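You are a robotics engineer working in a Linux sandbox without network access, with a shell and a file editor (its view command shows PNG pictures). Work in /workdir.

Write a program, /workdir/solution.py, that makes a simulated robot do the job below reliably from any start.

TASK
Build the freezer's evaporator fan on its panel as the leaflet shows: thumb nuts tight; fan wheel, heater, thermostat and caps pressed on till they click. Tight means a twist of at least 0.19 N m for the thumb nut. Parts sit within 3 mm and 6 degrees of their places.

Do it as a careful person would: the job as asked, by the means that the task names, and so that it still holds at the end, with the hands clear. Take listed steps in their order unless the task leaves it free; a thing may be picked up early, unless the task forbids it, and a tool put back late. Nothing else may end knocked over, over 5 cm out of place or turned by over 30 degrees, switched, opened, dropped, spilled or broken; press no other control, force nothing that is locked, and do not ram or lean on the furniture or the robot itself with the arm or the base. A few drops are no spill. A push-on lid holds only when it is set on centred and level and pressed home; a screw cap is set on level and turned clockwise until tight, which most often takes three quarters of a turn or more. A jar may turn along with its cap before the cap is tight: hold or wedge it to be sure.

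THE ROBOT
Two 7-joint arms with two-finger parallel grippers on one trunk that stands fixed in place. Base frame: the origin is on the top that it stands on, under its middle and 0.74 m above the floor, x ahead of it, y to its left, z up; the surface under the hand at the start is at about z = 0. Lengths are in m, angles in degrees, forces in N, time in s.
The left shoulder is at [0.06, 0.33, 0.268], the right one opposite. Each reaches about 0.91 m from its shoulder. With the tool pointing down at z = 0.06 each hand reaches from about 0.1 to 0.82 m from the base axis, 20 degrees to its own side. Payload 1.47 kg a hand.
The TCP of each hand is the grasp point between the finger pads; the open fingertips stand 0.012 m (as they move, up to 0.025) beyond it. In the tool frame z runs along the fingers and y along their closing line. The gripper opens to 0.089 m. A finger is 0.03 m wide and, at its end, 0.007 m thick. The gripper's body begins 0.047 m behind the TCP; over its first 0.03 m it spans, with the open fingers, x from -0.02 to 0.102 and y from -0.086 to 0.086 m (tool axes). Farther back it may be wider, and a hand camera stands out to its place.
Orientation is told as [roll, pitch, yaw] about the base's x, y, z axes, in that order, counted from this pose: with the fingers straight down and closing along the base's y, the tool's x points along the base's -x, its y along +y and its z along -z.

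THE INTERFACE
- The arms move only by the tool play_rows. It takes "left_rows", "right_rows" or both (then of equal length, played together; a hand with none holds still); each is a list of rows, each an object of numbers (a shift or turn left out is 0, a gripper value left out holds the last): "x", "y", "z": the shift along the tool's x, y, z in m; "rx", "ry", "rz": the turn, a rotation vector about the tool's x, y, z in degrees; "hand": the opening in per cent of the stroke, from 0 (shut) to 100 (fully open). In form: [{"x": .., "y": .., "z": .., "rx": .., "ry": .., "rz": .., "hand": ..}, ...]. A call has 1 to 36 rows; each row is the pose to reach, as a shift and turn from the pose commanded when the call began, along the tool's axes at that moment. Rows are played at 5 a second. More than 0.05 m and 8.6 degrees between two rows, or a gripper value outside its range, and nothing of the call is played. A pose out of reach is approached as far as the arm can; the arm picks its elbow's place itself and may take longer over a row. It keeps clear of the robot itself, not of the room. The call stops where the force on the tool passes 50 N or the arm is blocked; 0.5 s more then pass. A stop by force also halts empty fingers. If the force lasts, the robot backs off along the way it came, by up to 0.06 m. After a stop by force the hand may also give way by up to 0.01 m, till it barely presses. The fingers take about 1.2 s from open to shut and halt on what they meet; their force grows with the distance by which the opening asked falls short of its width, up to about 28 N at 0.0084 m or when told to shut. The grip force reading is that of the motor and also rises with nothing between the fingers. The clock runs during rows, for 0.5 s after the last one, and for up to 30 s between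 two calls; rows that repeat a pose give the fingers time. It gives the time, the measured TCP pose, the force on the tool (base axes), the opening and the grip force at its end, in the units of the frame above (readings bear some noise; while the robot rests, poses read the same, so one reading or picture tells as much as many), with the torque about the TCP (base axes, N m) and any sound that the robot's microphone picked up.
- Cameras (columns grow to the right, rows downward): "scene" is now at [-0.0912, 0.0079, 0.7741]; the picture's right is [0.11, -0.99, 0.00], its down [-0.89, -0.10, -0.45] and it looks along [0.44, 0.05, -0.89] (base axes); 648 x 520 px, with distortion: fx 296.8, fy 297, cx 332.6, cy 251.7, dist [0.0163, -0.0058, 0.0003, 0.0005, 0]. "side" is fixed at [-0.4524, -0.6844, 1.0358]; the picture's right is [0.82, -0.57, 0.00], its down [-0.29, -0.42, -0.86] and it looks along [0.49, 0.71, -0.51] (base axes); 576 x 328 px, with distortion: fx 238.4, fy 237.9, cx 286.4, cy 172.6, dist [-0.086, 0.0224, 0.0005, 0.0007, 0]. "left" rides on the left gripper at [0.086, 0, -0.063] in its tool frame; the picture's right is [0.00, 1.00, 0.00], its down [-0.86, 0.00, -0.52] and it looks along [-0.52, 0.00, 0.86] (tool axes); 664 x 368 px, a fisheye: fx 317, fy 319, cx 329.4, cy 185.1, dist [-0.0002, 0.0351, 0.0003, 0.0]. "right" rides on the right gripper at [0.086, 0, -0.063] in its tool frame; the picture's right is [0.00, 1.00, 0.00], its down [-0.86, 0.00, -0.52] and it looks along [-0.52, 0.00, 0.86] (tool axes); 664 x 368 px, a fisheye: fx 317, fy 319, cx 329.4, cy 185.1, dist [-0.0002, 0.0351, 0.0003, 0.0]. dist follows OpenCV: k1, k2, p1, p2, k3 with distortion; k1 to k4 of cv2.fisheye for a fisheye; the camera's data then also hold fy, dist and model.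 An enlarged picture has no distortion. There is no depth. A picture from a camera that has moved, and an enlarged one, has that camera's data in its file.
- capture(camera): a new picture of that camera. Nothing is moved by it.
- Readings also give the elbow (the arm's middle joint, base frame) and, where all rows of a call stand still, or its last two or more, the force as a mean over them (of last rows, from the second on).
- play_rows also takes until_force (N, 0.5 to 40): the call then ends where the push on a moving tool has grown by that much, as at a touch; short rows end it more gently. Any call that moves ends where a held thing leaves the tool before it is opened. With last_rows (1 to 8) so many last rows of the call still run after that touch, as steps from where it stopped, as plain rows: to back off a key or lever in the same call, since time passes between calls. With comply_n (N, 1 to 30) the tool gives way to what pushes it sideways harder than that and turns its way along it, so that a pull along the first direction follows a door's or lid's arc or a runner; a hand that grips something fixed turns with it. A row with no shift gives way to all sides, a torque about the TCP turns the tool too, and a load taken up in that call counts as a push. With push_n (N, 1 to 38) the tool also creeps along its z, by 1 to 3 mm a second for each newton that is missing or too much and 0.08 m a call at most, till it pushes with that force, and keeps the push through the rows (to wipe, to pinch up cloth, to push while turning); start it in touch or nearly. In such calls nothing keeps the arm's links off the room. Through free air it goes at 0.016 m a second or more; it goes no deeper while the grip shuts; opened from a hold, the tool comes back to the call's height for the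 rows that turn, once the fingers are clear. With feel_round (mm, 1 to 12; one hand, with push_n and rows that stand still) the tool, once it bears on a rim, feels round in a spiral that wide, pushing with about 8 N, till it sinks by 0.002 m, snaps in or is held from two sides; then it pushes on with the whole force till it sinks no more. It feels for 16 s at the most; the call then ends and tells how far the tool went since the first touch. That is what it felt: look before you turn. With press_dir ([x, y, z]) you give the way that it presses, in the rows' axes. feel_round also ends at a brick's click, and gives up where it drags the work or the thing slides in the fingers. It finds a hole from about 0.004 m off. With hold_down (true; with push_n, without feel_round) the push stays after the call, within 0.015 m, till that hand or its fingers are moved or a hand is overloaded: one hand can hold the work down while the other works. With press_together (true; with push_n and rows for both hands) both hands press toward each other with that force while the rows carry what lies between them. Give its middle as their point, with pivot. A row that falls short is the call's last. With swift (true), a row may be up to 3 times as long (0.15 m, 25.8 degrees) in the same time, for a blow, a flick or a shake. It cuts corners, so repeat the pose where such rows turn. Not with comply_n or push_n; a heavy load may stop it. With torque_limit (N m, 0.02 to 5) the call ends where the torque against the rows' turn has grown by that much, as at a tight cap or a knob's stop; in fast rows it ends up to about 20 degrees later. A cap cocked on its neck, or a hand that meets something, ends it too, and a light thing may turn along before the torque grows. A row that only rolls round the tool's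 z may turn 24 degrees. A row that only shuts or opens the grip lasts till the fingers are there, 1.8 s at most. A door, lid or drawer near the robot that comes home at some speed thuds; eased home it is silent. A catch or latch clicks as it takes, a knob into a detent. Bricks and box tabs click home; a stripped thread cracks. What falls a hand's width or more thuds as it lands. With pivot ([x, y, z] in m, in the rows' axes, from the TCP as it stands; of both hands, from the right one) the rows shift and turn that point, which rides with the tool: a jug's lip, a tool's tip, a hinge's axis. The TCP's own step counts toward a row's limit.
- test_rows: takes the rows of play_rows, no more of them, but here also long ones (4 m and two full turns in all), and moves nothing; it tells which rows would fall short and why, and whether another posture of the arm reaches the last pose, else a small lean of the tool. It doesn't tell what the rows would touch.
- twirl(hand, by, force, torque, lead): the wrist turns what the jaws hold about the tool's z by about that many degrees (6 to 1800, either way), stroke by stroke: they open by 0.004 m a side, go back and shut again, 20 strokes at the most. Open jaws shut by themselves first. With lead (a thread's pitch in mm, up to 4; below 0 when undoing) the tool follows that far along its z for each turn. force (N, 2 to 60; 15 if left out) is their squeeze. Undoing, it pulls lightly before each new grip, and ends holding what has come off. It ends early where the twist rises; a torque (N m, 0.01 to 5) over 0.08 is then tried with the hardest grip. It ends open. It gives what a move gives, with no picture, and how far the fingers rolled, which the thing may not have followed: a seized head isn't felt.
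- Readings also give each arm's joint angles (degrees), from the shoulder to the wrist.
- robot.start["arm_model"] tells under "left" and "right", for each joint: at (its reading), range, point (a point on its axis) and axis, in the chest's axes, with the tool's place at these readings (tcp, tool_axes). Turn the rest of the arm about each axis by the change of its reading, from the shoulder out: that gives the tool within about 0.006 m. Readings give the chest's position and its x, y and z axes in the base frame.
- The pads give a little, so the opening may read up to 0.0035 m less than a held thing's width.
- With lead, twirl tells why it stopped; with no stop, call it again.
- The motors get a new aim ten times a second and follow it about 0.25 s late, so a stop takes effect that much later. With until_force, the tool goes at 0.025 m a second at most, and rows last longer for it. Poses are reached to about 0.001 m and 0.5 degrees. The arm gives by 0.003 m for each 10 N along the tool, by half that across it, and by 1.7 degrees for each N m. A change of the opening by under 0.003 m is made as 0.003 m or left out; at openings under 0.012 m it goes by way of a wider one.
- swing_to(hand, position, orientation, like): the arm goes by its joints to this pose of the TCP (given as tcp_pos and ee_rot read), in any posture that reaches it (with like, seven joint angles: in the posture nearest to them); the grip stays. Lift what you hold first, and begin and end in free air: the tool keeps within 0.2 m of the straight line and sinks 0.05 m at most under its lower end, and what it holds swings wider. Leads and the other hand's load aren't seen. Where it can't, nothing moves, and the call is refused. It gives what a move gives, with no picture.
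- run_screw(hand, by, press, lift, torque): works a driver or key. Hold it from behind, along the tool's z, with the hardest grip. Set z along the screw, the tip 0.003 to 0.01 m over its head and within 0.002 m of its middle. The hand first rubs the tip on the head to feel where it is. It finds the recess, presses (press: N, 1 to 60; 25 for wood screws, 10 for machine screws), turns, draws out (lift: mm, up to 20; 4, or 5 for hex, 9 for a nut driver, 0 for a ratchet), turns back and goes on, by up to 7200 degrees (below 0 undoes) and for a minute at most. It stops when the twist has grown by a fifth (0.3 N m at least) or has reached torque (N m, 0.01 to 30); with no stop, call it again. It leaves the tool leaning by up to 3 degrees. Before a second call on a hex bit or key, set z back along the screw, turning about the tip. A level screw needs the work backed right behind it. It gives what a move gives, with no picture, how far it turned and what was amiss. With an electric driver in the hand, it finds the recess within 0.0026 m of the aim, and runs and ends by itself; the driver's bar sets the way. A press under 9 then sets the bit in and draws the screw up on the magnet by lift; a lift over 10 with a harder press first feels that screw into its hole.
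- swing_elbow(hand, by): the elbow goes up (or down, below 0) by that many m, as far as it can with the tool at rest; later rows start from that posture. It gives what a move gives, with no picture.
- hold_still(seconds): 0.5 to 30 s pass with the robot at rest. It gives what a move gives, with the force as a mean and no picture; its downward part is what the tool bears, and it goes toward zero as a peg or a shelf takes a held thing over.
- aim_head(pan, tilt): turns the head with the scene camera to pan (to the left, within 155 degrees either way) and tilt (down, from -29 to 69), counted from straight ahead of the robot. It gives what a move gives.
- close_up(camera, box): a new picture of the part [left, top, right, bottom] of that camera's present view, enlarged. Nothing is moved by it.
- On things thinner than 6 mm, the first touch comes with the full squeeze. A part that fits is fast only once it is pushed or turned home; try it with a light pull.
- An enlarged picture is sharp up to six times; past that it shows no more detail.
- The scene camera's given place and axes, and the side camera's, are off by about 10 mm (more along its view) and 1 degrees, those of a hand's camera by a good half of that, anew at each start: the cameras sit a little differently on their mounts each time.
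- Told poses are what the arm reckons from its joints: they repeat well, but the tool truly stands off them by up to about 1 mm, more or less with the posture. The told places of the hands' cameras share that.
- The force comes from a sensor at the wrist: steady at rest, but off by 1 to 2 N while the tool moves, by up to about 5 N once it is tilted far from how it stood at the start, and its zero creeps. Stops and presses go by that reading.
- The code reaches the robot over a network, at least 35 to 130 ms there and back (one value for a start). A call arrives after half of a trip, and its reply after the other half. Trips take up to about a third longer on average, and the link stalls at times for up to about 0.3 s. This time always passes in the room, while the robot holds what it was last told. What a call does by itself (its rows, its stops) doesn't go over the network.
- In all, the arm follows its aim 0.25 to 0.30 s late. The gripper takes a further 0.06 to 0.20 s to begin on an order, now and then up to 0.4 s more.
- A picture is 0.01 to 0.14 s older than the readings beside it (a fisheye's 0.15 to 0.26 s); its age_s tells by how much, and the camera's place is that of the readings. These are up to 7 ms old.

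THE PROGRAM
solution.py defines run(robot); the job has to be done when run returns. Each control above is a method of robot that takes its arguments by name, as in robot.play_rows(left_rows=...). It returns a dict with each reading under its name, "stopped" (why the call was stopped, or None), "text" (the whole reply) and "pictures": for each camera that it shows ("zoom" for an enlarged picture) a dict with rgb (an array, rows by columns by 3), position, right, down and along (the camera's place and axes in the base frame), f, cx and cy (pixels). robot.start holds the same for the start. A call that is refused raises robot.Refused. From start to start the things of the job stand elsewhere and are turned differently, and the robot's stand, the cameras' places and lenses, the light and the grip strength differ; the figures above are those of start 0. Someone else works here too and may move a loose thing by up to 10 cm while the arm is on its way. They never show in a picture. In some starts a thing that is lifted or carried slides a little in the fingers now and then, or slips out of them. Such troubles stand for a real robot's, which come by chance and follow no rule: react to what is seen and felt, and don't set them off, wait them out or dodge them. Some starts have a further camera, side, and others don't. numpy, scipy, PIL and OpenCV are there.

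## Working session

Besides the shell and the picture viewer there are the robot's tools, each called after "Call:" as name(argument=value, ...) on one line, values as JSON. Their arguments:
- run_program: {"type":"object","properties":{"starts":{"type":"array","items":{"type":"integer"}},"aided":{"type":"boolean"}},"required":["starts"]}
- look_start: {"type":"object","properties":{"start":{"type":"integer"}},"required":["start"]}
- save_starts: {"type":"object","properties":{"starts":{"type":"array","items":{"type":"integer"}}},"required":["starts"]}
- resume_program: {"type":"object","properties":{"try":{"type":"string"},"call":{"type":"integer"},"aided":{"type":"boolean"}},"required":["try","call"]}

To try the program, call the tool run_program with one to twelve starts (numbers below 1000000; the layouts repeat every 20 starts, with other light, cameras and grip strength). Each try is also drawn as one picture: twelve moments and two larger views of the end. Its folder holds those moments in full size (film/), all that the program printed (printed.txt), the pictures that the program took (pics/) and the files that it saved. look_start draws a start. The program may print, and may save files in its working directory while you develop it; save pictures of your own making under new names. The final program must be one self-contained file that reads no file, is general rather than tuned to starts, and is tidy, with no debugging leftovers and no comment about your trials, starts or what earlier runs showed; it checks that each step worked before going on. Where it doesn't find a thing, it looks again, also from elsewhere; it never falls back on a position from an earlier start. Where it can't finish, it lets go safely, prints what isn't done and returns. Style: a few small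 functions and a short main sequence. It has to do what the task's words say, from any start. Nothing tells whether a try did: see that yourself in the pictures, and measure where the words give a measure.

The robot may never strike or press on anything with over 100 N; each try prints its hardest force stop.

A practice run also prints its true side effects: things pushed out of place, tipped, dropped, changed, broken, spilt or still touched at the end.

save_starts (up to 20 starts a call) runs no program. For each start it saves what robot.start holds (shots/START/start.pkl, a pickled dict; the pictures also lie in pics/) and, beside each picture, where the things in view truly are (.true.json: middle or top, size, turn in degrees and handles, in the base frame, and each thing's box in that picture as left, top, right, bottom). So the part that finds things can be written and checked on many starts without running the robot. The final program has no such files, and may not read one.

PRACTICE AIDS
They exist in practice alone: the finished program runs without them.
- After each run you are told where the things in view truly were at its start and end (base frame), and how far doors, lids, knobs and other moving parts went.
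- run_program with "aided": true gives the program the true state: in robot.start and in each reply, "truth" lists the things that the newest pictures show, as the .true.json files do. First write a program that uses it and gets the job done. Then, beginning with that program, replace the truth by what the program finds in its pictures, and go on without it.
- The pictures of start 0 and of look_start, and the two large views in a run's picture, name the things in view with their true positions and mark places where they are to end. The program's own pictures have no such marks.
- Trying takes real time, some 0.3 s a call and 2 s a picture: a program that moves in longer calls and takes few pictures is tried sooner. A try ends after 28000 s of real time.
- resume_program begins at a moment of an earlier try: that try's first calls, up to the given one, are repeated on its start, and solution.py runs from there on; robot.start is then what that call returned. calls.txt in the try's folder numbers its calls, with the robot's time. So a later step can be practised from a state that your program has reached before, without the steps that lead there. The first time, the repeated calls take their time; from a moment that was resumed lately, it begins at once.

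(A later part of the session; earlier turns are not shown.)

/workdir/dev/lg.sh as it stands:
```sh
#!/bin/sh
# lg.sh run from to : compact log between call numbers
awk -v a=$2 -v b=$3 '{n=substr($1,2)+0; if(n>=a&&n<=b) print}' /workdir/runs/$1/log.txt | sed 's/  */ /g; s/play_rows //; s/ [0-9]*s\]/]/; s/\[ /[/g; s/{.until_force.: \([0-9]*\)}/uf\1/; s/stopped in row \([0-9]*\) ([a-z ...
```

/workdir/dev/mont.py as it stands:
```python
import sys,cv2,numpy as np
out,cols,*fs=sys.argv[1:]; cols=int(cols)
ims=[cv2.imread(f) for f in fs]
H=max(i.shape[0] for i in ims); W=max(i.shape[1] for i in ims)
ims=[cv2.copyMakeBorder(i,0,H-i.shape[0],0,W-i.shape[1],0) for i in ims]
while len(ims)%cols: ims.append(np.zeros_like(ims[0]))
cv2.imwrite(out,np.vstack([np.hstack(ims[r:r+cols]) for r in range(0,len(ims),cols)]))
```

Call:
run_program(starts=[3,5])

```text
start 3: the program ran to its end; ended at 844 s after 427 calls; force stops 0; side effects: none; picture: runs/032_start3/film.png
truly, at the start (base frame, m): fan panel middle [0.294, 0.031, 0.073], turned -87.0 degrees; motor bush middle [0.312, 0.434, 0.011], turned -81.0 degrees; motor bush middle [0.321, 0.377, 0.011], turned -81.0 degrees; fan motor middle [0.367, 0.298, 0.053], turned -81.0 degrees; long spacer middle [0.371, 0.445, 0.032], turned -81.0 degrees; long spacer middle [0.379, 0.39, 0.032], turned -81.0 degrees; motor strap middle [0.221, 0.301, 0.009], turned -81.0 degrees; fan guard middle [0.376, -0.24, 0.012], turned -90.0 degrees; red grommet middle [0.251, -0.379, 0.01], turned -62.0 degrees; red grommet middle [0.238, -0.332, 0.01], turned -115.0 degrees; red grommet middle [0.221, -0.298, 0.01], turned -90.0 degrees; red grommet middle [0.184, -0.296, 0.01], turned 157.0 degrees; thumb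 nut middle [0.255, 0.422, 0.011], turned -81.0 degrees; thumb nut middle [0.2, 0.414, 0.011], turned -81.0 degrees; evaporator fan wheel middle [0.22, -0.214, 0.019], turned -90.0 degrees; push cap middle [0.271, 0.339, 0.014], turned -81.0 degrees
truly, at the end (base frame, m): fan panel middle [0.294, 0.031, 0.073], turned -87.0 degrees; motor bush middle [0.311, 0.433, 0.011], turned -82.0 degrees; motor bush middle [0.293, 0.368, 0.011], turned -98.0 degrees; fan motor middle [0.366, 0.299, 0.053], turned -81.0 degrees; long spacer middle [0.37, 0.444, 0.032], turned -80.0 degrees; long spacer middle [0.387, 0.363, 0.032], turned 90.0 degrees; motor strap middle [0.22, 0.301, 0.009], turned -82.0 degrees; fan guard middle [0.376, -0.24, 0.012], turned -90.0 degrees; red grommet middle [0.251, -0.38, 0.01], turned -62.0 degrees; red grommet middle [0.236, -0.332, 0.01], turned 115.0 degrees; red grommet middle [0.221, -0.299, 0.01], turned -90.0 degrees; red grommet middle [0.184, -0.297, 0.01], turned 157.0 degrees; thumb nut middle [0.253, 0.421, 0.016], turned 113.0 degrees; thumb nut middle [0.199, 0.414, 0.011], turned -82.0 degrees; evaporator fan wheel middle [0.22, -0.214, 0.019], turned -90.0 degrees; push cap middle [0.27, 0.339, 0.014], turned -82.0 degrees
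[40] EXP spacer 0 [(-30, 180, [373.0, 405.0, 1.0], 6)]
[60] EXP spacer 1 [(-30, 180, [391.0, 359.0, 4.0], 0)]
[80] EXP spacer 2 [(0, 0, [389.0, 364.0, 4.0], 0)]
[96] EXP bush 0 [(0, 0, [294.0, 370.0, 4.0], 0)]
[124] EXP thumb nut 0 [(0, 30, [199.0, 415.0, 4.0], 0), (-20, 360, [282.0, 417.0, 4.0], 0)]
[135] thumb nut: the fingers missed the part
[139] EXP thumb nut 1 [(0, 30, [200.0, 415.0, 4.0], 0), (-20, 360, [281.0, 421.0, 4.0], 0)]
[145] thumb nut: the part lies otherwise than it seemed
[146] EXP thumb nut 2 [(0, 30, [199.0, 415.0, 4.0], 0), (-20, 360, [281.0, 416.0, 4.0], 0)]
[184] EXP thumb nut 3 [(0, 30, [199.0, 415.0, 4.0], 0), (-20, 360, [252.0, 420.0, 4.0], 0)]
[190] thumb nut: the part lies otherwise than it seemed
[191] EXP thumb nut 4 [(0, 30, [200.0, 415.0, 4.0], 0), (-20, 360, [254.0, 420.0, 3.0], 0)]
[198] thumb nut: the arm can't get there
[221] EXP cap 0 [(-20, 360, [277.0, 301.0, 4.0], 0)]
[229] cap: things no longer lie as they did
[230] EXP cap 1 [(-20, 360, [278.0, 302.0, 4.0], 0)]
[255] EXP cap 2 [(0, 0, [344.0, 375.0, 4.0], 0)]
[271] EXP motor 0 [(0, 360, [352.0, 295.0, 7.0], 2)]
[308] EXP thermostat 0 [(0, 0, [339.0, -316.0, 4.0], 0)]
[334] EXP grommet 0 [(0, 0, [236.0, -333.0, 4.0], 0)]
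[360] EXP fan wheel 0 [(0, 90, [220.0, -216.0, 5.0], 0)]
[406] EXP heater 0 [(0, 180, [368.0, -384.0, 10.0], 0)]

start 5: the program ran to its end; ended at 1219 s after 517 calls; force stops 0; side effects: none; picture: runs/032_start5/film.png
truly, at the start (base frame, m): fan panel middle [0.356, 0.07, 0.073], turned -176.0 degrees; motor bush middle [0.343, 0.432, 0.011], turned -84.0 degrees; motor bush middle [0.349, 0.374, 0.011], turned -84.0 degrees; fan motor middle [0.391, 0.293, 0.053], turned -84.0 degrees; long spacer middle [0.403, 0.44, 0.032], turned -84.0 degrees; long spacer middle [0.408, 0.385, 0.032], turned -84.0 degrees; motor strap middle [0.245, 0.304, 0.009], turned -84.0 degrees; fan guard middle [0.426, -0.24, 0.012], turned -90.0 degrees; red grommet middle [0.277, -0.288, 0.01], turned 59.0 degrees; red grommet middle [0.237, -0.339, 0.01], turned 177.0 degrees; red grommet middle [0.368, -0.345, 0.01], turned 121.0 degrees; red grommet middle [0.271, -0.341, 0.01], turned -90.0 degrees; thumb nut middle [0.286, 0.423, 0.011], turned -84.0 degrees; thumb nut middle [0.23, 0.418, 0.011], turned -84.0 degrees; evaporator fan wheel middle [0.27, -0.214, 0.019], turned -90.0 degrees; push cap middle [0.297, 0.339, 0.014], turned -84.0 degrees
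truly, at the end (base frame, m): fan panel middle [0.356, 0.07, 0.073], turned -176.0 degrees; motor bush middle [0.346, 0.431, 0.011], turned -84.0 degrees; motor bush middle [0.342, 0.38, 0.011], turned -150.0 degrees; fan motor middle [0.432, 0.308, 0.051], turned -84.0 degrees; long spacer middle [0.405, 0.44, 0.032], turned -84.0 degrees; long spacer middle [0.396, 0.35, 0.01], turned 170.0 degrees; motor strap middle [0.257, 0.304, 0.016], turned -78.0 degrees; fan guard middle [0.426, -0.239, 0.012], turned -90.0 degrees; red grommet middle [0.277, -0.287, 0.01], turned 59.0 degrees; red grommet middle [0.237, -0.338, 0.01], turned 177.0 degrees; red grommet middle [0.401, -0.326, 0.01], turned -173.0 degrees; red grommet middle [0.271, -0.34, 0.01], turned -90.0 degrees; thumb nut middle [0.283, 0.418, 0.016], turned -100.0 degrees; thumb nut middle [0.233, 0.416, 0.011], turned -84.0 degrees; evaporator fan wheel middle [0.27, -0.213, 0.019], turned -90.0 degrees; push cap middle [0.269, 0.356, 0.011], turned -114.0 degrees
.0, 356.0, 4.0], 0)]
[60] EXP spacer 1 [(-30, 180, [394.0, 350.0, 4.0], 1)]
[66] spacer: the part is not where it was
[72] EXP spacer 2 [(-30, 180, [397.0, 352.0, -8.0], 4)]
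[75] spacer: things no longer lie as they did
[75] EXP spacer 3 [(-30, 180, [393.0, 353.0, -11.0], 4)]
[78] spacer: things no longer lie as they did
[78] EXP spacer 4 [(0, 180, [394.0, 352.0, -12.0], 10)]
[84] spacer: the part lies otherwise than it seemed
[101] EXP bush 0 [(-20, 180, [306.0, 363.0, 4.0], 0)]
[121] EXP bush 1 [(-20, 180, [341.0, 377.0, 4.0], 0)]
[141] EXP bush 2 [(0, 0, [339.0, 381.0, 4.0], 0)]
[159] EXP thumb nut 0 [(0, 30, [230.0, 417.0, 4.0], 0), (-20, 360, [283.0, 416.0, 4.0], 0)]
[165] thumb nut: the part lies otherwise than it seemed
[166] EXP thumb nut 1 [(0, 30, [230.0, 418.0, 3.0], 0), (-20, 360, [284.0, 413.0, 3.0], 0)]
[194] EXP thumb nut 2 [(0, 30, [230.0, 416.0, 3.0], 0), (-20, 360, [281.0, 420.0, 4.0], 0)]
[200] thumb nut: the part lies otherwise than it seemed
[202] EXP thumb nut 3 [(-20, 360, [285.0, 422.0, 4.0], 0), (0, 30, [230.0, 418.0, 4.0], 0)]
[230] EXP thumb nut 4 [(0, 30, [230.0, 417.0, 4.0], 0), (-20, 360, [281.0, 418.0, 4.0], 0)]
[241] thumb nut: the fingers missed the part
[259] EXP cap 0 [(-20, 360, [264.0, 357.0, 4.0], 0)]
[267] cap: things no longer lie as they did
[267] EXP cap 1 [(-20, 360, [266.0, 359.0, 4.0], 0)]
[274] cap: the fingers did not get to the part
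[276] EXP cap 2 [(-20, 360, [265.0, 357.0, 4.0], 0)]
[283] cap: the fingers did not get to the part
[285] EXP cap 3 [(-20, 360, [269.0, 356.0, 4.0], 0)]
[292] cap: the fingers did not get to the part
[301] EXP cap 4 [(-20, 360, [267.0, 357.0, 4.0], 0)]
[313] cap: the fingers did not get to the part
[336] EXP motor 0 [(0, 360, [403.0, 304.0, 13.0], 21)]
[343] motor the fingers did not get to the part
[345] EXP motor 1 [(0, 360, [403.0, 305.0, 12.0], 20)]
[352] motor the fingers did not get to the part
[354] EXP motor 2 [(0, 360, [403.0, 304.0, 12.0], 21)]
[361] motor the fingers did not get to the part
[363] EXP motor 3 [(0, 360, [403.0, 305.0, 11.0], 20)]
[370] motor the fingers did not get to the part
[372] EXP motor 4 [(0, 360, [403.0, 305.0, 12.0], 20)]
[379] motor the fingers did not get to the part
[408] EXP thermostat 0 [(0, 0, [242.0, -356.0, 4.0], 0)]
[424] EXP grommet 0 [(-20, 180, [385.0, -334.0, 4.0], 0)]
[444] EXP grommet 1 [(0, 0, [400.0, -328.0, 4.0], 0)]
[460] EXP fan wheel 0 [(0, 90, [269.0, -214.0, 5.0], 0)]
[496] EXP heater 0 [(0, 180, [418.0, -382.0, 11.0], 0)]
```

```bash
cd /workdir; sh dev/lg.sh 032_start5 259 292 190; echo; sh dev/lg.sh 032_start5 330 354 190
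```

```text
[259] SEEN cap lean -20 period 360 0.63@[264. 356. 4.] 0.64@[264. 357. 4.]
[259] PRINT EXP cap 0 [(-20, 360, [264.0, 357.0, 4.0], 0)]
[260] swing_to [412.9 329.6 437.7] [-0.1, 49.7, -179.9] F [0.8, 0.2, 0.0] gap 24.3 [0 -60 0 150 0 40 0]
[261] swing_to [432.6 320.8 529.5] [74.2, 37.1, -115.1] F [0.5, 0.3, 0.3] gap 24.3 [0 -60 0 150 50 20 0]
[262] swing_to [433.3 330.3 538. ] [93.0, -9.8, -107.3] F [0.7, 0.3, 0.0] gap 24.3 [0 -60 0 150 100 17 0]
[263] swing_to [431.1 348.6 511.2] [104.3, -54.0, -107.2] F [1.0, 0.2, 0.0] gap 24.3 [-2 -60 1 150 144 11 2]
[264] swing_to [350.5 394.3 359.8] [36.0, -54.8, -30.4] F [0.9, 0.3, -0.3] gap 24.3 [1 -60 0 150 158 -30 4]
[265] swing_to [263.1 351.6 245.4] [0.1, 0.2, -102.0] F [0.6, 0.2, 0.0] gap 24.3 [49 -32 -36 138 161 -70 -78]
[266] CROWD 659
[267] SEEN cap lean -20 period 360 0.54@[266. 359. 4.]
[267] PRINT cap: things no longer lie as they did
[267] PRINT EXP cap 1 [(-20, 360, [266.0, 359.0, 4.0], 0)]
[268] swing_to [275.6 355.4 244.9] [0.1, 0.1, -20.9] F [0.7, 0.2, -0.1] gap 24.3 [50 -29 -39 135 161 -70 2]
[269] CROWD 449
[271] [275.4 355.3 244.9] [0.1, 0.1, -21.0] F [0.7, 0.2, -0.2] gap 24.3 
[272] uf8 [274. 353. 70.6] [0.1, 0.3, -22.0] F [0.6, 0.0, -0.1] gap 24.3 
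[273] fit cap~ 0.83/367 [264.6 356.5 3.87 0.03 0.16 -22.26] d [-0.71 -0.28 0.06 0.06 0.15 -0.27]
[273] fit cap 0.42/401 [265.68 356. 4.11 -0.02 0.01 0. ] d [0.37 0.72 0.11 -0.02 0.01 0. ]
[273] fit cap 0.17/272 [269.67 370.23 3.64 0.04 -0.01 0. ] d [-1.64 1.45 -0.36 0.04 -0.01 0. ]
[273] fit cap~ 0.75/377 [267.34 355.38 3.95 0.08 -0.02 157.79] d [0.53 0.1 -0.05 0.02 0.06 1.48]
[273] fit cap~ 0.38/342 [271.15 355.13 -3.03 0.02 0.02 -115.02] d [4.34 -0.15 -7.03 0.02 -0.01 -1.34]
[273] fit cap~ 0.83/367 [264.6 356.5 3.86 0.03 0.16 -22.26] d [-2.21 1.22 -0.14 0.06 0.15 1.42]
[273] fit cap~ 0.43/309 [268.57 353.94 -0.07 -0.04 0.05 70.04] d [1.77 -1.34 -4.07 -0.06 0.02 3.73]
[273] fit cap~ 0.34/333 [260.7 343.31 3.75 -0.06 -0.04 -110.87] d [-3.11 0.03 -0.25 -0.06 0.02 -11.4 ]
[273] fit cap~ 0.22/290 [261.3 341.63 3.95 0. -0. -22.28] d [-2.51 -1.65 -0.05 0. -0. -12.81]
[273] fit cap~ 0.14/297 [261.24 341.14 3.65 0.01 -0.01 78.28] d [-2.56 -2.14 -0.35 0.01 -0. -2.25]
[273] SEEN cap lean -20 period 360 0.71@[267. 355. 4.] 0.79@[265. 357. 4.]
[273] fit cap~ 0.46/325 [261.27 357.94 6.86 0.01 0. -0. ] d [-2.54 1.16 2.86 0.01 0. -0. ]
[273] fit cap~ 0.17/260 [280.45 366.45 3.55 0. -0. -0. ] d [0.14 0.67 -0.45 0. -0. -0. ]
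[274] uf6 [274. 353. 47.2] [0.1, 0.3, -22.0] F [0.6, 0.0, -0.2] gap 24.3 r7 TOUCH
[274] PRINT cap: the fingers did not get to the part
[275] [273.1 353.3 245.5] [0.2, 0.2, -22.0] F [0.5, 0.1, 0.0] gap 24.3 
[276] SEEN cap lean -20 period 360 0.59@[265. 357. 4.] 0.56@[268. 356. 4.]
[276] PRINT EXP cap 2 [(-20, 360, [265.0, 357.0, 4.0], 0)]
[277] swing_to [274.6 353.1 245.3] [0.1, 0.2, -22.7] F [0.6, 0.2, -0.3] gap 24.3 [51 -30 -39 136 160 -70 1]
[278] CROWD 1469
[280] [274.5 353.1 245.3] [0.1, 0.2, -22.7] F [0.7, 0.2, -0.1] gap 24.3 
[281] uf8 [274.3 352.1 70.6] [0.1, 0.3, -22.7] F [0.7, 0.4, -0.1] gap 24.3 
[282] fit cap~ 0.83/368 [264.61 356.43 3.8 0.03 0.16 -22.23] d [-0.91 0.13 0.4 0.06 0.15 0.59]
[282] fit cap 0.40/405 [265.05 356.23 4.92 -0. 0.02 -0. ] d [-0.47 -0.07 0.92 -0. 0.02 -0. ]
[282] fit cap 0.14/324 [252.32 369.52 4.19 0.01 -0. -0. ] d [0.3 1.21 0.19 0.01 -0. -0. ]
[282] fit cap~ 0.76/378 [267.39 355.3 3.83 0.09 -0.02 157.83] d [0.37 0.49 -0.17 0.02 0.06 1.51]
[282] fit cap~ 0.43/324 [270.96 355.03 -2.89 0.07 0.04 -114.65] d [3.94 0.23 -6.89 0.06 -0.03 -0.97]
[282] fit cap~ 0.83/368 [264.61 356.44 3.81 0.03 0.16 -22.23] d [-2.41 1.63 -0.19 0.06 0.15 1.46]
[282] fit cap~ 0.40/313 [269.04 353.62 -0.99 -0.05 0.07 70.11] d [2.02 -1.19 -4.99 -0.08 0.03 3.8 ]
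[282] fit cap~ 0.42/333 [273.75 367. 3.91 0.02 -0.03 62.41] d [-0.77 0.2 -0.09 0.03 -0.01 10.31]
[282] fit cap~ 0.26/276 [273.91 368.86 3.71 0. 0. 157.68] d [-0.61 2.06 -0.29 0. 0. 15.58]
[282] fit cap~ 0.29/306 [276.4 368.43 3.39 0.01 0.01 -122.47] d [1.88 1.63 -0.61 0.01 -0.01 5.42]
[282] fit cap~ 0.21/278 [275.22 368.33 3.66 -0. 0. -21.92] d [0.7 1.53 -0.34 0. 0. 15.97]
[282] fit cap~ 0.35/334 [260.75 343.23 3.61 -0.07 -0.04 -110.82] d [-3.27 0.43 -0.39 -0.06 0.02 -11.34]
[282] fit cap~ 0.20/307 [262.22 341.19 3.99 0. 0. -22.16] d [-1.8 -1.62 -0.01 0. 0. -12.69]
[282] fit cap~ 0.22/300 [260.12 340.71 4.68 0. -0.01 72.83] d [-3.9 -2.1 0.68 0.01 -0. -7.69]
[282] SEEN cap lean -20 period 360 0.68@[267. 355. 4.] 0.75@[265. 356. 4.]
[282] fit cap~ 0.46/326 [261.08 357.91 7.12 0.01 0. 0. ] d [-1.44 1.61 3.12 0.01 0. 0. ]
[282] fit cap~ 0.20/261 [271.46 369.62 3.74 0. -0. 0. ] d [-0.05 1.31 -0.26 0. -0. 0. ]
[282] fit cap~ 0.09/276 [257.98 365.99 4.84 -0. 0.01 -0. ] d [-0.04 -0.82 0.84 -0. 0.01 -0. ]
[283] uf6 [273.6 352.4 37.5] [-0.1, 0.3, -22.3] F [0.5, 0.2, -0.2] gap 24.3 r8 TOUCH
[283] PRINT cap: the fingers did not get to the part
[284] [272.8 352.4 245.2] [-0.1, 0.2, -22.1] F [0.7, 0.0, -0.2] gap 24.3 
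[285] SEEN cap lean -20 period 360 0.52@[269. 356. 4.]
[285] PRINT EXP cap 3 [(-20, 360, [269.0, 356.0, 4.0], 0)]
[286] swing_to [267.1 351. 245. ] [0.0, 0.2, -111.9] F [0.8, 0.4, -0.2] gap 24.3 [51 -32 -37 137 160 -70 -86]
[287] CROWD 1223
[288] SEEN spacer lean -30 period 180 0.81@[395. 349. 1.]
[289] [267.1 351. 245. ] [0.0, 0.2, -111.8] F [0.6, 0.3, -0.2] gap 27.6 
[290] uf8 [268.1 351.1 71.3] [-0.1, 0.2, -111.3] F [0.8, -0.1, -0.1] gap 27.6 
[291] fit cap~ 0.65/312 [269.95 356.04 4.38 0.13 -0.02 158.89] d [0.11 0.23 0.41 0.03 0.09 0.12]
[291] fit cap 0.23/283 [250. 354.81 3.87 -0.02 -0.01 -0. ] d [-0.33 0.51 -0.13 -0.02 -0.01 -0. ]
[291] fit cap 0.30/405 [266.46 361.03 3.74 0.01 0.02 0. ] d [-0.37 -0.78 -0.26 0.01 0.02 0. ]
[291] fit cap 0.17/324 [272.76 373.96 4.03 0. 0. -0. ] d [-0.07 0.16 0.03 0. 0. -0. ]
[291] fit cap~ 0.75/311 [267.18 357.32 4.66 0.03 0.12 -21.22] d [0.35 1.52 0.66 0.04 0.11 -8.59]
[291] fit cap~ 0.25/385 [267.34 355.53 5.98 -0.01 0. 88.61] d [0.5 -0.27 1.98 -0.01 0. 11.24]
[291] fit cap~ 0.38/334 [267.42 357.03 4.42 -0.03 0.01 159.21] d [0.58 1.23 0.42 -0.01 -0.02 -8.16]
[291] fit cap~ 0.22/376 [264.64 355.13 3.21 -0. -0. -94.13] d [-2.19 -0.67 -0.79 -0. -0. 8.51]
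[291] fit cap~ 0.23/339 [272.61 372.3 4.15 0. -0. 66.78] d [1.28 0. 0.15 0. -0. 6.78]
[291] fit cap~ 0.12/362 [270.83 370.59 3.86 -0. -0. -123.1 ] d [-0.51 -1.72 -0.14 -0. 0. -3.1 ]
[291] fit cap~ 0.13/293 [252.24 341.64 3.56 -0. 0. -21.86] d [1.91 2.33 -0.44 0. 0. 8.14]
[291] fit cap~ 0.14/210 [250.21 338.75 3.84 0. -0. 57.78] d [-0.12 -0.56 -0.16 0. -0. -2.22]
[291] fit cap~ 0.17/265 [250.12 338.76 3.97 -0. 0. 153.83] d [-0.21 -0.54 -0.03 -0. -0. 3.83]
[291] fit cap~ 0.31/294 [249. 340.09 3.23 0.01 0.01 -114.35] d [-1.33 0.79 -0.77 0.01 -0.01 5.65]
[291] fit cap~ 0.25/265 [247.15 349.36 2.68 -0.01 -0.01 -97.22] d [-1.68 -0.44 -1.32 -0.01 0. 2.25]
[291] fit cap~ 0.23/242 [248.64 350.47 3.9 -0. -0. -10.18] d [-0.19 0.67 -0.1 -0. -0. -0.7 ]
[291] fit cap~ 0.17/282 [248.85 349.77 4.11 0. -0. 85.64] d [0.02 -0.03 0.11 0. -0. 5.11]
[291] fit cap~ 0.20/282 [248.93 349.93 3.27 0.01 -0. 174.29] d [0.1 0.13 -0.73 0. 0.01 3.77]
[291] SEEN cap lean -20 period 360 0.63@[267. 357. 5.]
[291] fit cap~ 0.25/276 [251.28 356.54 3.24 -0. 0. -0. ] d [-0.55 -0.76 -0.76 -0. 0. -0. ]
[291] fit cap~ 0.23/206 [248.78 341.98 3.55 -0. 0. 0. ] d [-0.05 -0.32 -0.45 -0. 0. 0. ]
[291] fit cap~ 0.30/355 [272.34 365.99 8.22 -0.01 -0.01 -0. ] d [1.01 2.69 4.22 -0.01 -0.01 -0. ]
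[292] uf6 [267.8 351.1 53. ] [-0.1, 0.2, -111.3] F [0.6, 0.1, 0.9] gap 27.6 r6 TOUCH
[292] PRINT cap: the fingers did not get to the part

[330] uf9 [377.7 292.1 105.5] [0.0, 0.0, 95.8] F [0.7, 0.0, -4.1] gap 4.8 
[331] [376.7 292.2 244.8] [0.1, 0.0, 95.8] F [0.8, -0.1, -4.2] gap 4.8 
[332] [376.3 292. 190.1] [0.0, 0.0, 95.7] F [1.0, -0.1, -4.2] gap 4.8 
[333] [376.4 292. 190.1] [0.0, 0.0, 95.8] F [0.8, -0.2, -0.5] gap 14.7 
[334] [376.5 292. 245. ] [0.0, 0.0, 95.7] F [0.9, -0.2, -0.5] gap 14.7 
[335] swing_to [376.7 291.6 244.6] [0.1, 0.0, -179.9] F [0.5, 0.1, -0.5] gap 14.7 [6 -31 0 142 0 68 7]
[336] SEEN motor lean 0 period 360 0.74@[406. 305. 8.] 0.81@[403. 304. 13.] 0.69@[403. 307. 12.] 0.69@[403. 303. 14.] 0.62@[409. 304. 7.] 0.81@[403. 304. 13.]
[336] SEEN cap lean 0 period 0 0.77@[305. 293. 4.]
[336] SEEN cap lean -20 period 360 0.62@[305. 293. 4.] 0.56@[306. 294. 4.] 0.71@[457. 279. 4.]
[336] SEEN cap lean -30 period 0 0.63@[307. 293. 4.] 0.63@[395. 462. 5.]
[336] SEEN spacer lean 0 period 0 0.95@[405. 440. 4.]
[336] PRINT EXP motor 0 [(0, 360, [403.0, 304.0, 13.0], 21)]
[337] swing_to [431.1 308.4 245. ] [21.5, 0.9, 97.5] F [0.7, -0.1, -0.1] gap 14.7 [70 -5 -68 114 0 88 -79]
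[338] CROWD 0
[340] [430.9 308.5 244.9] [21.5, 0.9, 97.5] F [0.9, -0.3, -0.3] gap 14.7 
[341] [430.6 309.2 126.6] [21.6, 0.9, 97.5] F [0.8, 0.1, 0.8] gap 14.7 
[342] fit motor 0.58/637 [402.22 303.35 12.92 -18.05 14.7 -81.52] d [-0.24 -0.68 -0.24 0.06 -0.12 0.22]
[342] fit motor 0.70/641 [402.73 304.66 12.18 -15.91 14.88 -82.34] d [0.51 1.31 -0.74 1.44 -1.23 -0.93]
[342] fit motor 0.70/640 [402.74 304.68 12.14 -15.9 14.86 -82.36] d [0. 0.02 -0.04 -0.01 -0.02 -0.01]
[342] fit motor 0.70/641 [402.73 304.67 12.18 -15.9 14.89 -82.35] d [-0. 0.01 -0. 0.01 -0. -0.01]
[343] uf6 [431.8 309.1 125.6] [21.1, 0.8, 97.4] F [0.4, 0.3, 2.0] gap 14.7 r3 TOUCH
[343] PRINT motor the fingers did not get to the part
[344] [430.5 308.4 244.7] [21.0, 0.7, 97.5] F [0.5, -0.2, -0.3] gap 14.7 
[345] SEEN motor lean 0 period 360 0.65@[405. 306. 8.] 0.72@[403. 305. 12.] 0.73@[403. 305. 12.] 0.73@[403. 305. 12.]
[345] PRINT EXP motor 1 [(0, 360, [403.0, 305.0, 12.0], 20)]
[346] swing_to [430.5 307.9 244.9] [20.5, 0.3, 96.9] F [1.0, -0.2, -0.4] gap 14.7 [60 -5 -57 115 0 88 -79]
[347] CROWD 161
[348] SEEN cap lean -20 period 360 0.50@[269. 355. 4.]
[349] [430.5 307.9 245. ] [20.5, 0.3, 96.9] F [1.0, -0.2, -0.3] gap 14.7 
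[350] uf8 [430.8 308.5 126.4] [20.5, 0.3, 97.0] F [0.7, -0.4, 2.3] gap 14.7 
[351] fit motor 0.66/644 [403.1 304.75 12.44 -16.67 14.69 -82.4 ] d [-0.04 0. 0.62 -0.05 -0.07 -0.17]
[351] fit motor 0.66/644 [403.21 304.82 12.12 -16.6 14.33 -82.58] d [0.1 0.07 -0.33 -0.2 -0.3 -0.11]
[351] fit motor 0.65/644 [403.2 304.81 12.11 -16.6 14.32 -82.57] d [0.1 0.06 -0.33 -0.2 -0.3 -0.11]
[351] fit motor 0.66/644 [403.2 304.82 12.12 -16.6 14.33 -82.58] d [0.1 0.07 -0.32 -0.19 -0.3 -0.12]
[352] uf6 [433. 308.8 123.2] [20.2, 0.5, 96.9] F [-0.2, -0.7, 1.0] gap 13.2 r3 TOUCH
[352] PRINT motor the fingers did not get to the part
[353] [433. 308.7 245.6] [20.2, 0.4, 96.9] F [0.8, 0.0, -0.2] gap 12.9 
[354] SEEN motor lean 0 period 360 0.63@[400. 315. 6.] 0.67@[405. 306. 8.] 0.72@[403. 305. 12.] 0.72@[403. 305. 12.] 0.72@[403. 304. 12.]
[354] PRINT EXP motor 2 [(0, 360, [403.0, 304.0, 12.0], 21)]
```

```bash
cd /workdir; sh dev/lg.sh 032_start5 38 72 170 | grep -v "fit spacer 0\.[0-4]\|fit spacer~ 0\.[0-4]" | head -90
```

```text
[38] [407.1 384.7 245. ] [-0.3, -44.9, -179.7] F [0.0, -0.2, -0.3] gap 24.0 
[39] swing_to [406.9 384.7 244.9] [0.0, 0.0, 179.8] F [0.1, -0.1, 0.0] gap 24.0 [-8 -24 -1 137 0 66 -9]
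[40] SEEN spacer lean -30 period 180 0.80@[398. 356. 4.] 0.57@[398. 346. -2.]
[40] PRINT EXP spacer 0 [(-30, 180, [398.0, 356.0, 4.0], 0)]
[41] swing_to [397.8 355.3 245.1] [-0.2, -0.2, 101.6] F [0.2, 0.0, 0.0] gap 24.0 [-4 -26 0 139 0 67 -82]
[42] CROWD 2
[44] [397.9 355.5 245. ] [-0.2, -0.2, 101.7] F [0.1, -0.2, 0.1] gap 24.0 
[45] [398. 354.7 61.7] [0.0, -10.3, 101.6] F [-0.2, 0.0, 0.1] gap 24.0 
[46] fit spacer~ 0.86/112 [398. 356.69 -0.41 9.23 -7.44 101.87] d [1.26 -3.17 4.65 -0. -0. 0.72]
[46] fit spacer~ 1.00/126 [398.15 354.85 3.81 -0.1 0.09 101.55] d [0.15 -1.84 4.22 -10.24 -2.16 -0.63]
[46] fit spacer~ 1.00/127 [398.14 354.89 3.86 -0.31 0.27 101.55] d [-0.01 0.04 0.05 -0.24 -0.05 -0. ]
[46] fit spacer~ 1.00/127 [398.14 354.89 3.86 -0.32 0.27 101.55] d [-0.01 0.04 0.05 -0.24 -0.05 -0. ]
[46] fit spacer~ 1.00/126 [398.17 354.77 3.82 -0. 0. 101.55] d [-0.07 0.91 -0.18 -0. -0. 1.37]
[46] fit spacer~ 1.00/127 [398.14 354.89 3.86 -0.32 0.26 101.55] d [-0.02 0.12 0.04 -0.35 -0.07 0. ]
[46] fit spacer~ 1.00/127 [398.14 354.89 3.86 -0.32 0.26 101.55] d [-0.02 0.12 0.04 -0.35 -0.07 0. ]
[46] fit spacer~ 1.00/127 [398.14 354.89 3.86 -0.31 0.26 101.55] d [-0.02 0.12 0.04 -0.35 -0.07 0. ]
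[46] fit spacer~ 0.68/76 [402.75 332.14 3.98 0. 0. -78.58] d [3.01 0.77 -0.02 0. 0. 14.64]
[46] fit spacer~ 0.70/83 [402.16 335.19 3.64 0.63 0.78 -78.46] d [-0.58 3.06 -0.34 0.91 0.19 0.11]
[46] fit spacer~ 0.72/85 [402.05 335.75 3.57 0.77 0.95 -78.45] d [-0.69 3.61 -0.41 1.11 0.23 0.12]
[46] fit spacer~ 0.74/91 [401.51 338.45 3.51 1. 1.24 -78.42] d [-0.55 2.7 -0.06 0.34 0.07 0.02]
[47] uf6 [397.7 355.4 31.2] [-0.1, -0.2, 101.5] F [0.1, -0.1, 0.1] gap 24.0 
[48] [397.7 355.5 31.2] [0.0, 0.3, 101.5] F [0.1, 0.0, 0.2] gap 12.9 
[49] fit spacer~ 0.93/44 [397.55 357.03 2.72 -0.22 0.19 102.48] d [-0.6 2.18 -1.09 -0.13 -0.02 0.93]
[50] uf9 [398.1 355.1 50.9] [0.0, 0.3, 101.5] F [0.2, -0.3, 0.0] gap 12.9 
[51] [398.3 355.4 245.4] [0.0, 0.2, 101.6] F [0.2, -0.1, -0.2] gap 12.9 
[52] swing_to [392.8 350. 244.9] [0.1, 0.0, -100.1] F [0.2, -0.2, 0.0] gap 12.9 [-4 -28 0 140 0 67 76]
[53] CROWD 1
[54] [392.8 350. 77.4] [0.1, 0.0, -100.2] F [0.2, -0.1, 0.2] gap 12.9 
[55] uf4 [393.5 350.2 31.3] [0.1, 0.1, -100.2] F [0.4, -0.6, 0.6] gap 12.9 r26 TOUCH
[56] [392.4 350.2 31.1] [0.1, 0.1, -100.2] F [0.1, -0.4, 0.1] gap 20.1 
[57] [392.8 349.9 55.9] [0.1, 0.1, -100.2] F [0.2, 0.0, 0.0] gap 20.1 
[58] [392.8 350.7 244.6] [0.1, 0.1, -100.2] F [0.0, -0.1, 0.1] gap 20.1 
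[59] swing_to [392.8 348.3 244.8] [0.0, 0.0, 179.8] F [0.2, -0.1, 0.0] gap 20.1 [-3 -28 0 140 0 67 -3]
[60] SEEN spacer lean -30 period 180 0.83@[394. 350. 4.] 0.61@[388. 335. -4.]
[60] PRINT EXP spacer 1 [(-30, 180, [394.0, 350.0, 4.0], 1)]
[61] swing_to [396.7 370.1 244.8] [0.0, -30.8, -99.3] F [0.1, -0.1, 0.1] gap 20.1 [46 -33 -60 132 1 76 73]
[62] CROWD 48
[64] [396.6 369.9 244.8] [0.1, -30.8, -99.5] F [0.1, -0.4, 0.3] gap 23.1 
[65] [396.4 369.6 74.5] [0.1, -30.8, -99.5] F [0.3, 0.0, 0.0] gap 23.1 
[66] fit spacer~ 1.00/14 [393.81 351. 3.59 -0.59 0.7 80.02] d [0.06 0.88 -0.6 0. -0. -0.48]
[66] fit spacer~ 0.90/30 [394.2 351.42 3.35 -1.33 1.65 79.24] d [0.39 0.42 -0.24 -1.08 0.23 -0.78]
[66] fit spacer~ 0.86/28 [394.18 351.25 3.27 -1.35 1.69 79.22] d [0.37 0.25 -0.32 -1.12 0.24 -0.79]
[66] fit spacer~ 0.90/30 [394.21 351.43 3.3 -1.44 1.78 79.2 ] d [0.4 0.43 -0.29 -1.24 0.25 -0.82]
[66] fit spacer~ 0.51/125 [395.36 306.11 -0.45 -0.15 1.8 -176.76] d [0.95 -6.14 -2.64 1.16 0.11 2.21]
[66] fit spacer~ 0.55/124 [395.62 302.98 -1.91 -0.29 2.77 -176.36] d [0.26 -3.12 -1.46 0.63 0.11 0.39]
[66] fit spacer~ 0.54/114 [395.85 298.4 -4. -0.84 4.12 -176.11] d [0.23 -4.58 -2.09 0.87 0.38 0.23]
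[66] PRINT spacer: the part is not where it was
[67] [397.1 370. 245.1] [0.1, -30.7, -99.5] F [0.2, 0.0, 0.0] gap 23.1 
[69] swing_to [330.3 330.3 245.3] [0.0, 0.1, 90.1] F [0.3, 0.0, 0.0] gap 23.1 [1 -42 -1 149 -1 72 -89]
[71] swing_to [329.9 460.4 245.8] [0.0, 0.3, 90.2] F [0.3, 0.1, 0.0] gap 23.1 [-24 -35 -2 145 -1 70 -115]
[72] SEEN spacer lean -30 period 180 0.96@[397. 352. -8.]
[72] PRINT EXP spacer 2 [(-30, 180, [397.0, 352.0, -8.0], 4)]
```

```bash
cd /workdir; ls runs/032_start5/v00[4-7]*.jpg; python3 dev/mont.py viz/a.png 4 $(ls runs/032_start5/v00[4-7]*.jpg | head -12)
```

```text
runs/032_start5/v0040.jpg
runs/032_start5/v0043.jpg
runs/032_start5/v0046.jpg
runs/032_start5/v0049.jpg
runs/032_start5/v0060.jpg
runs/032_start5/v0063.jpg
runs/032_start5/v0066.jpg
runs/032_start5/v0068.jpg
runs/032_start5/v0070.jpg
runs/032_start5/v0072.jpg
runs/032_start5/v0075.jpg
runs/032_start5/v0078.jpg
```

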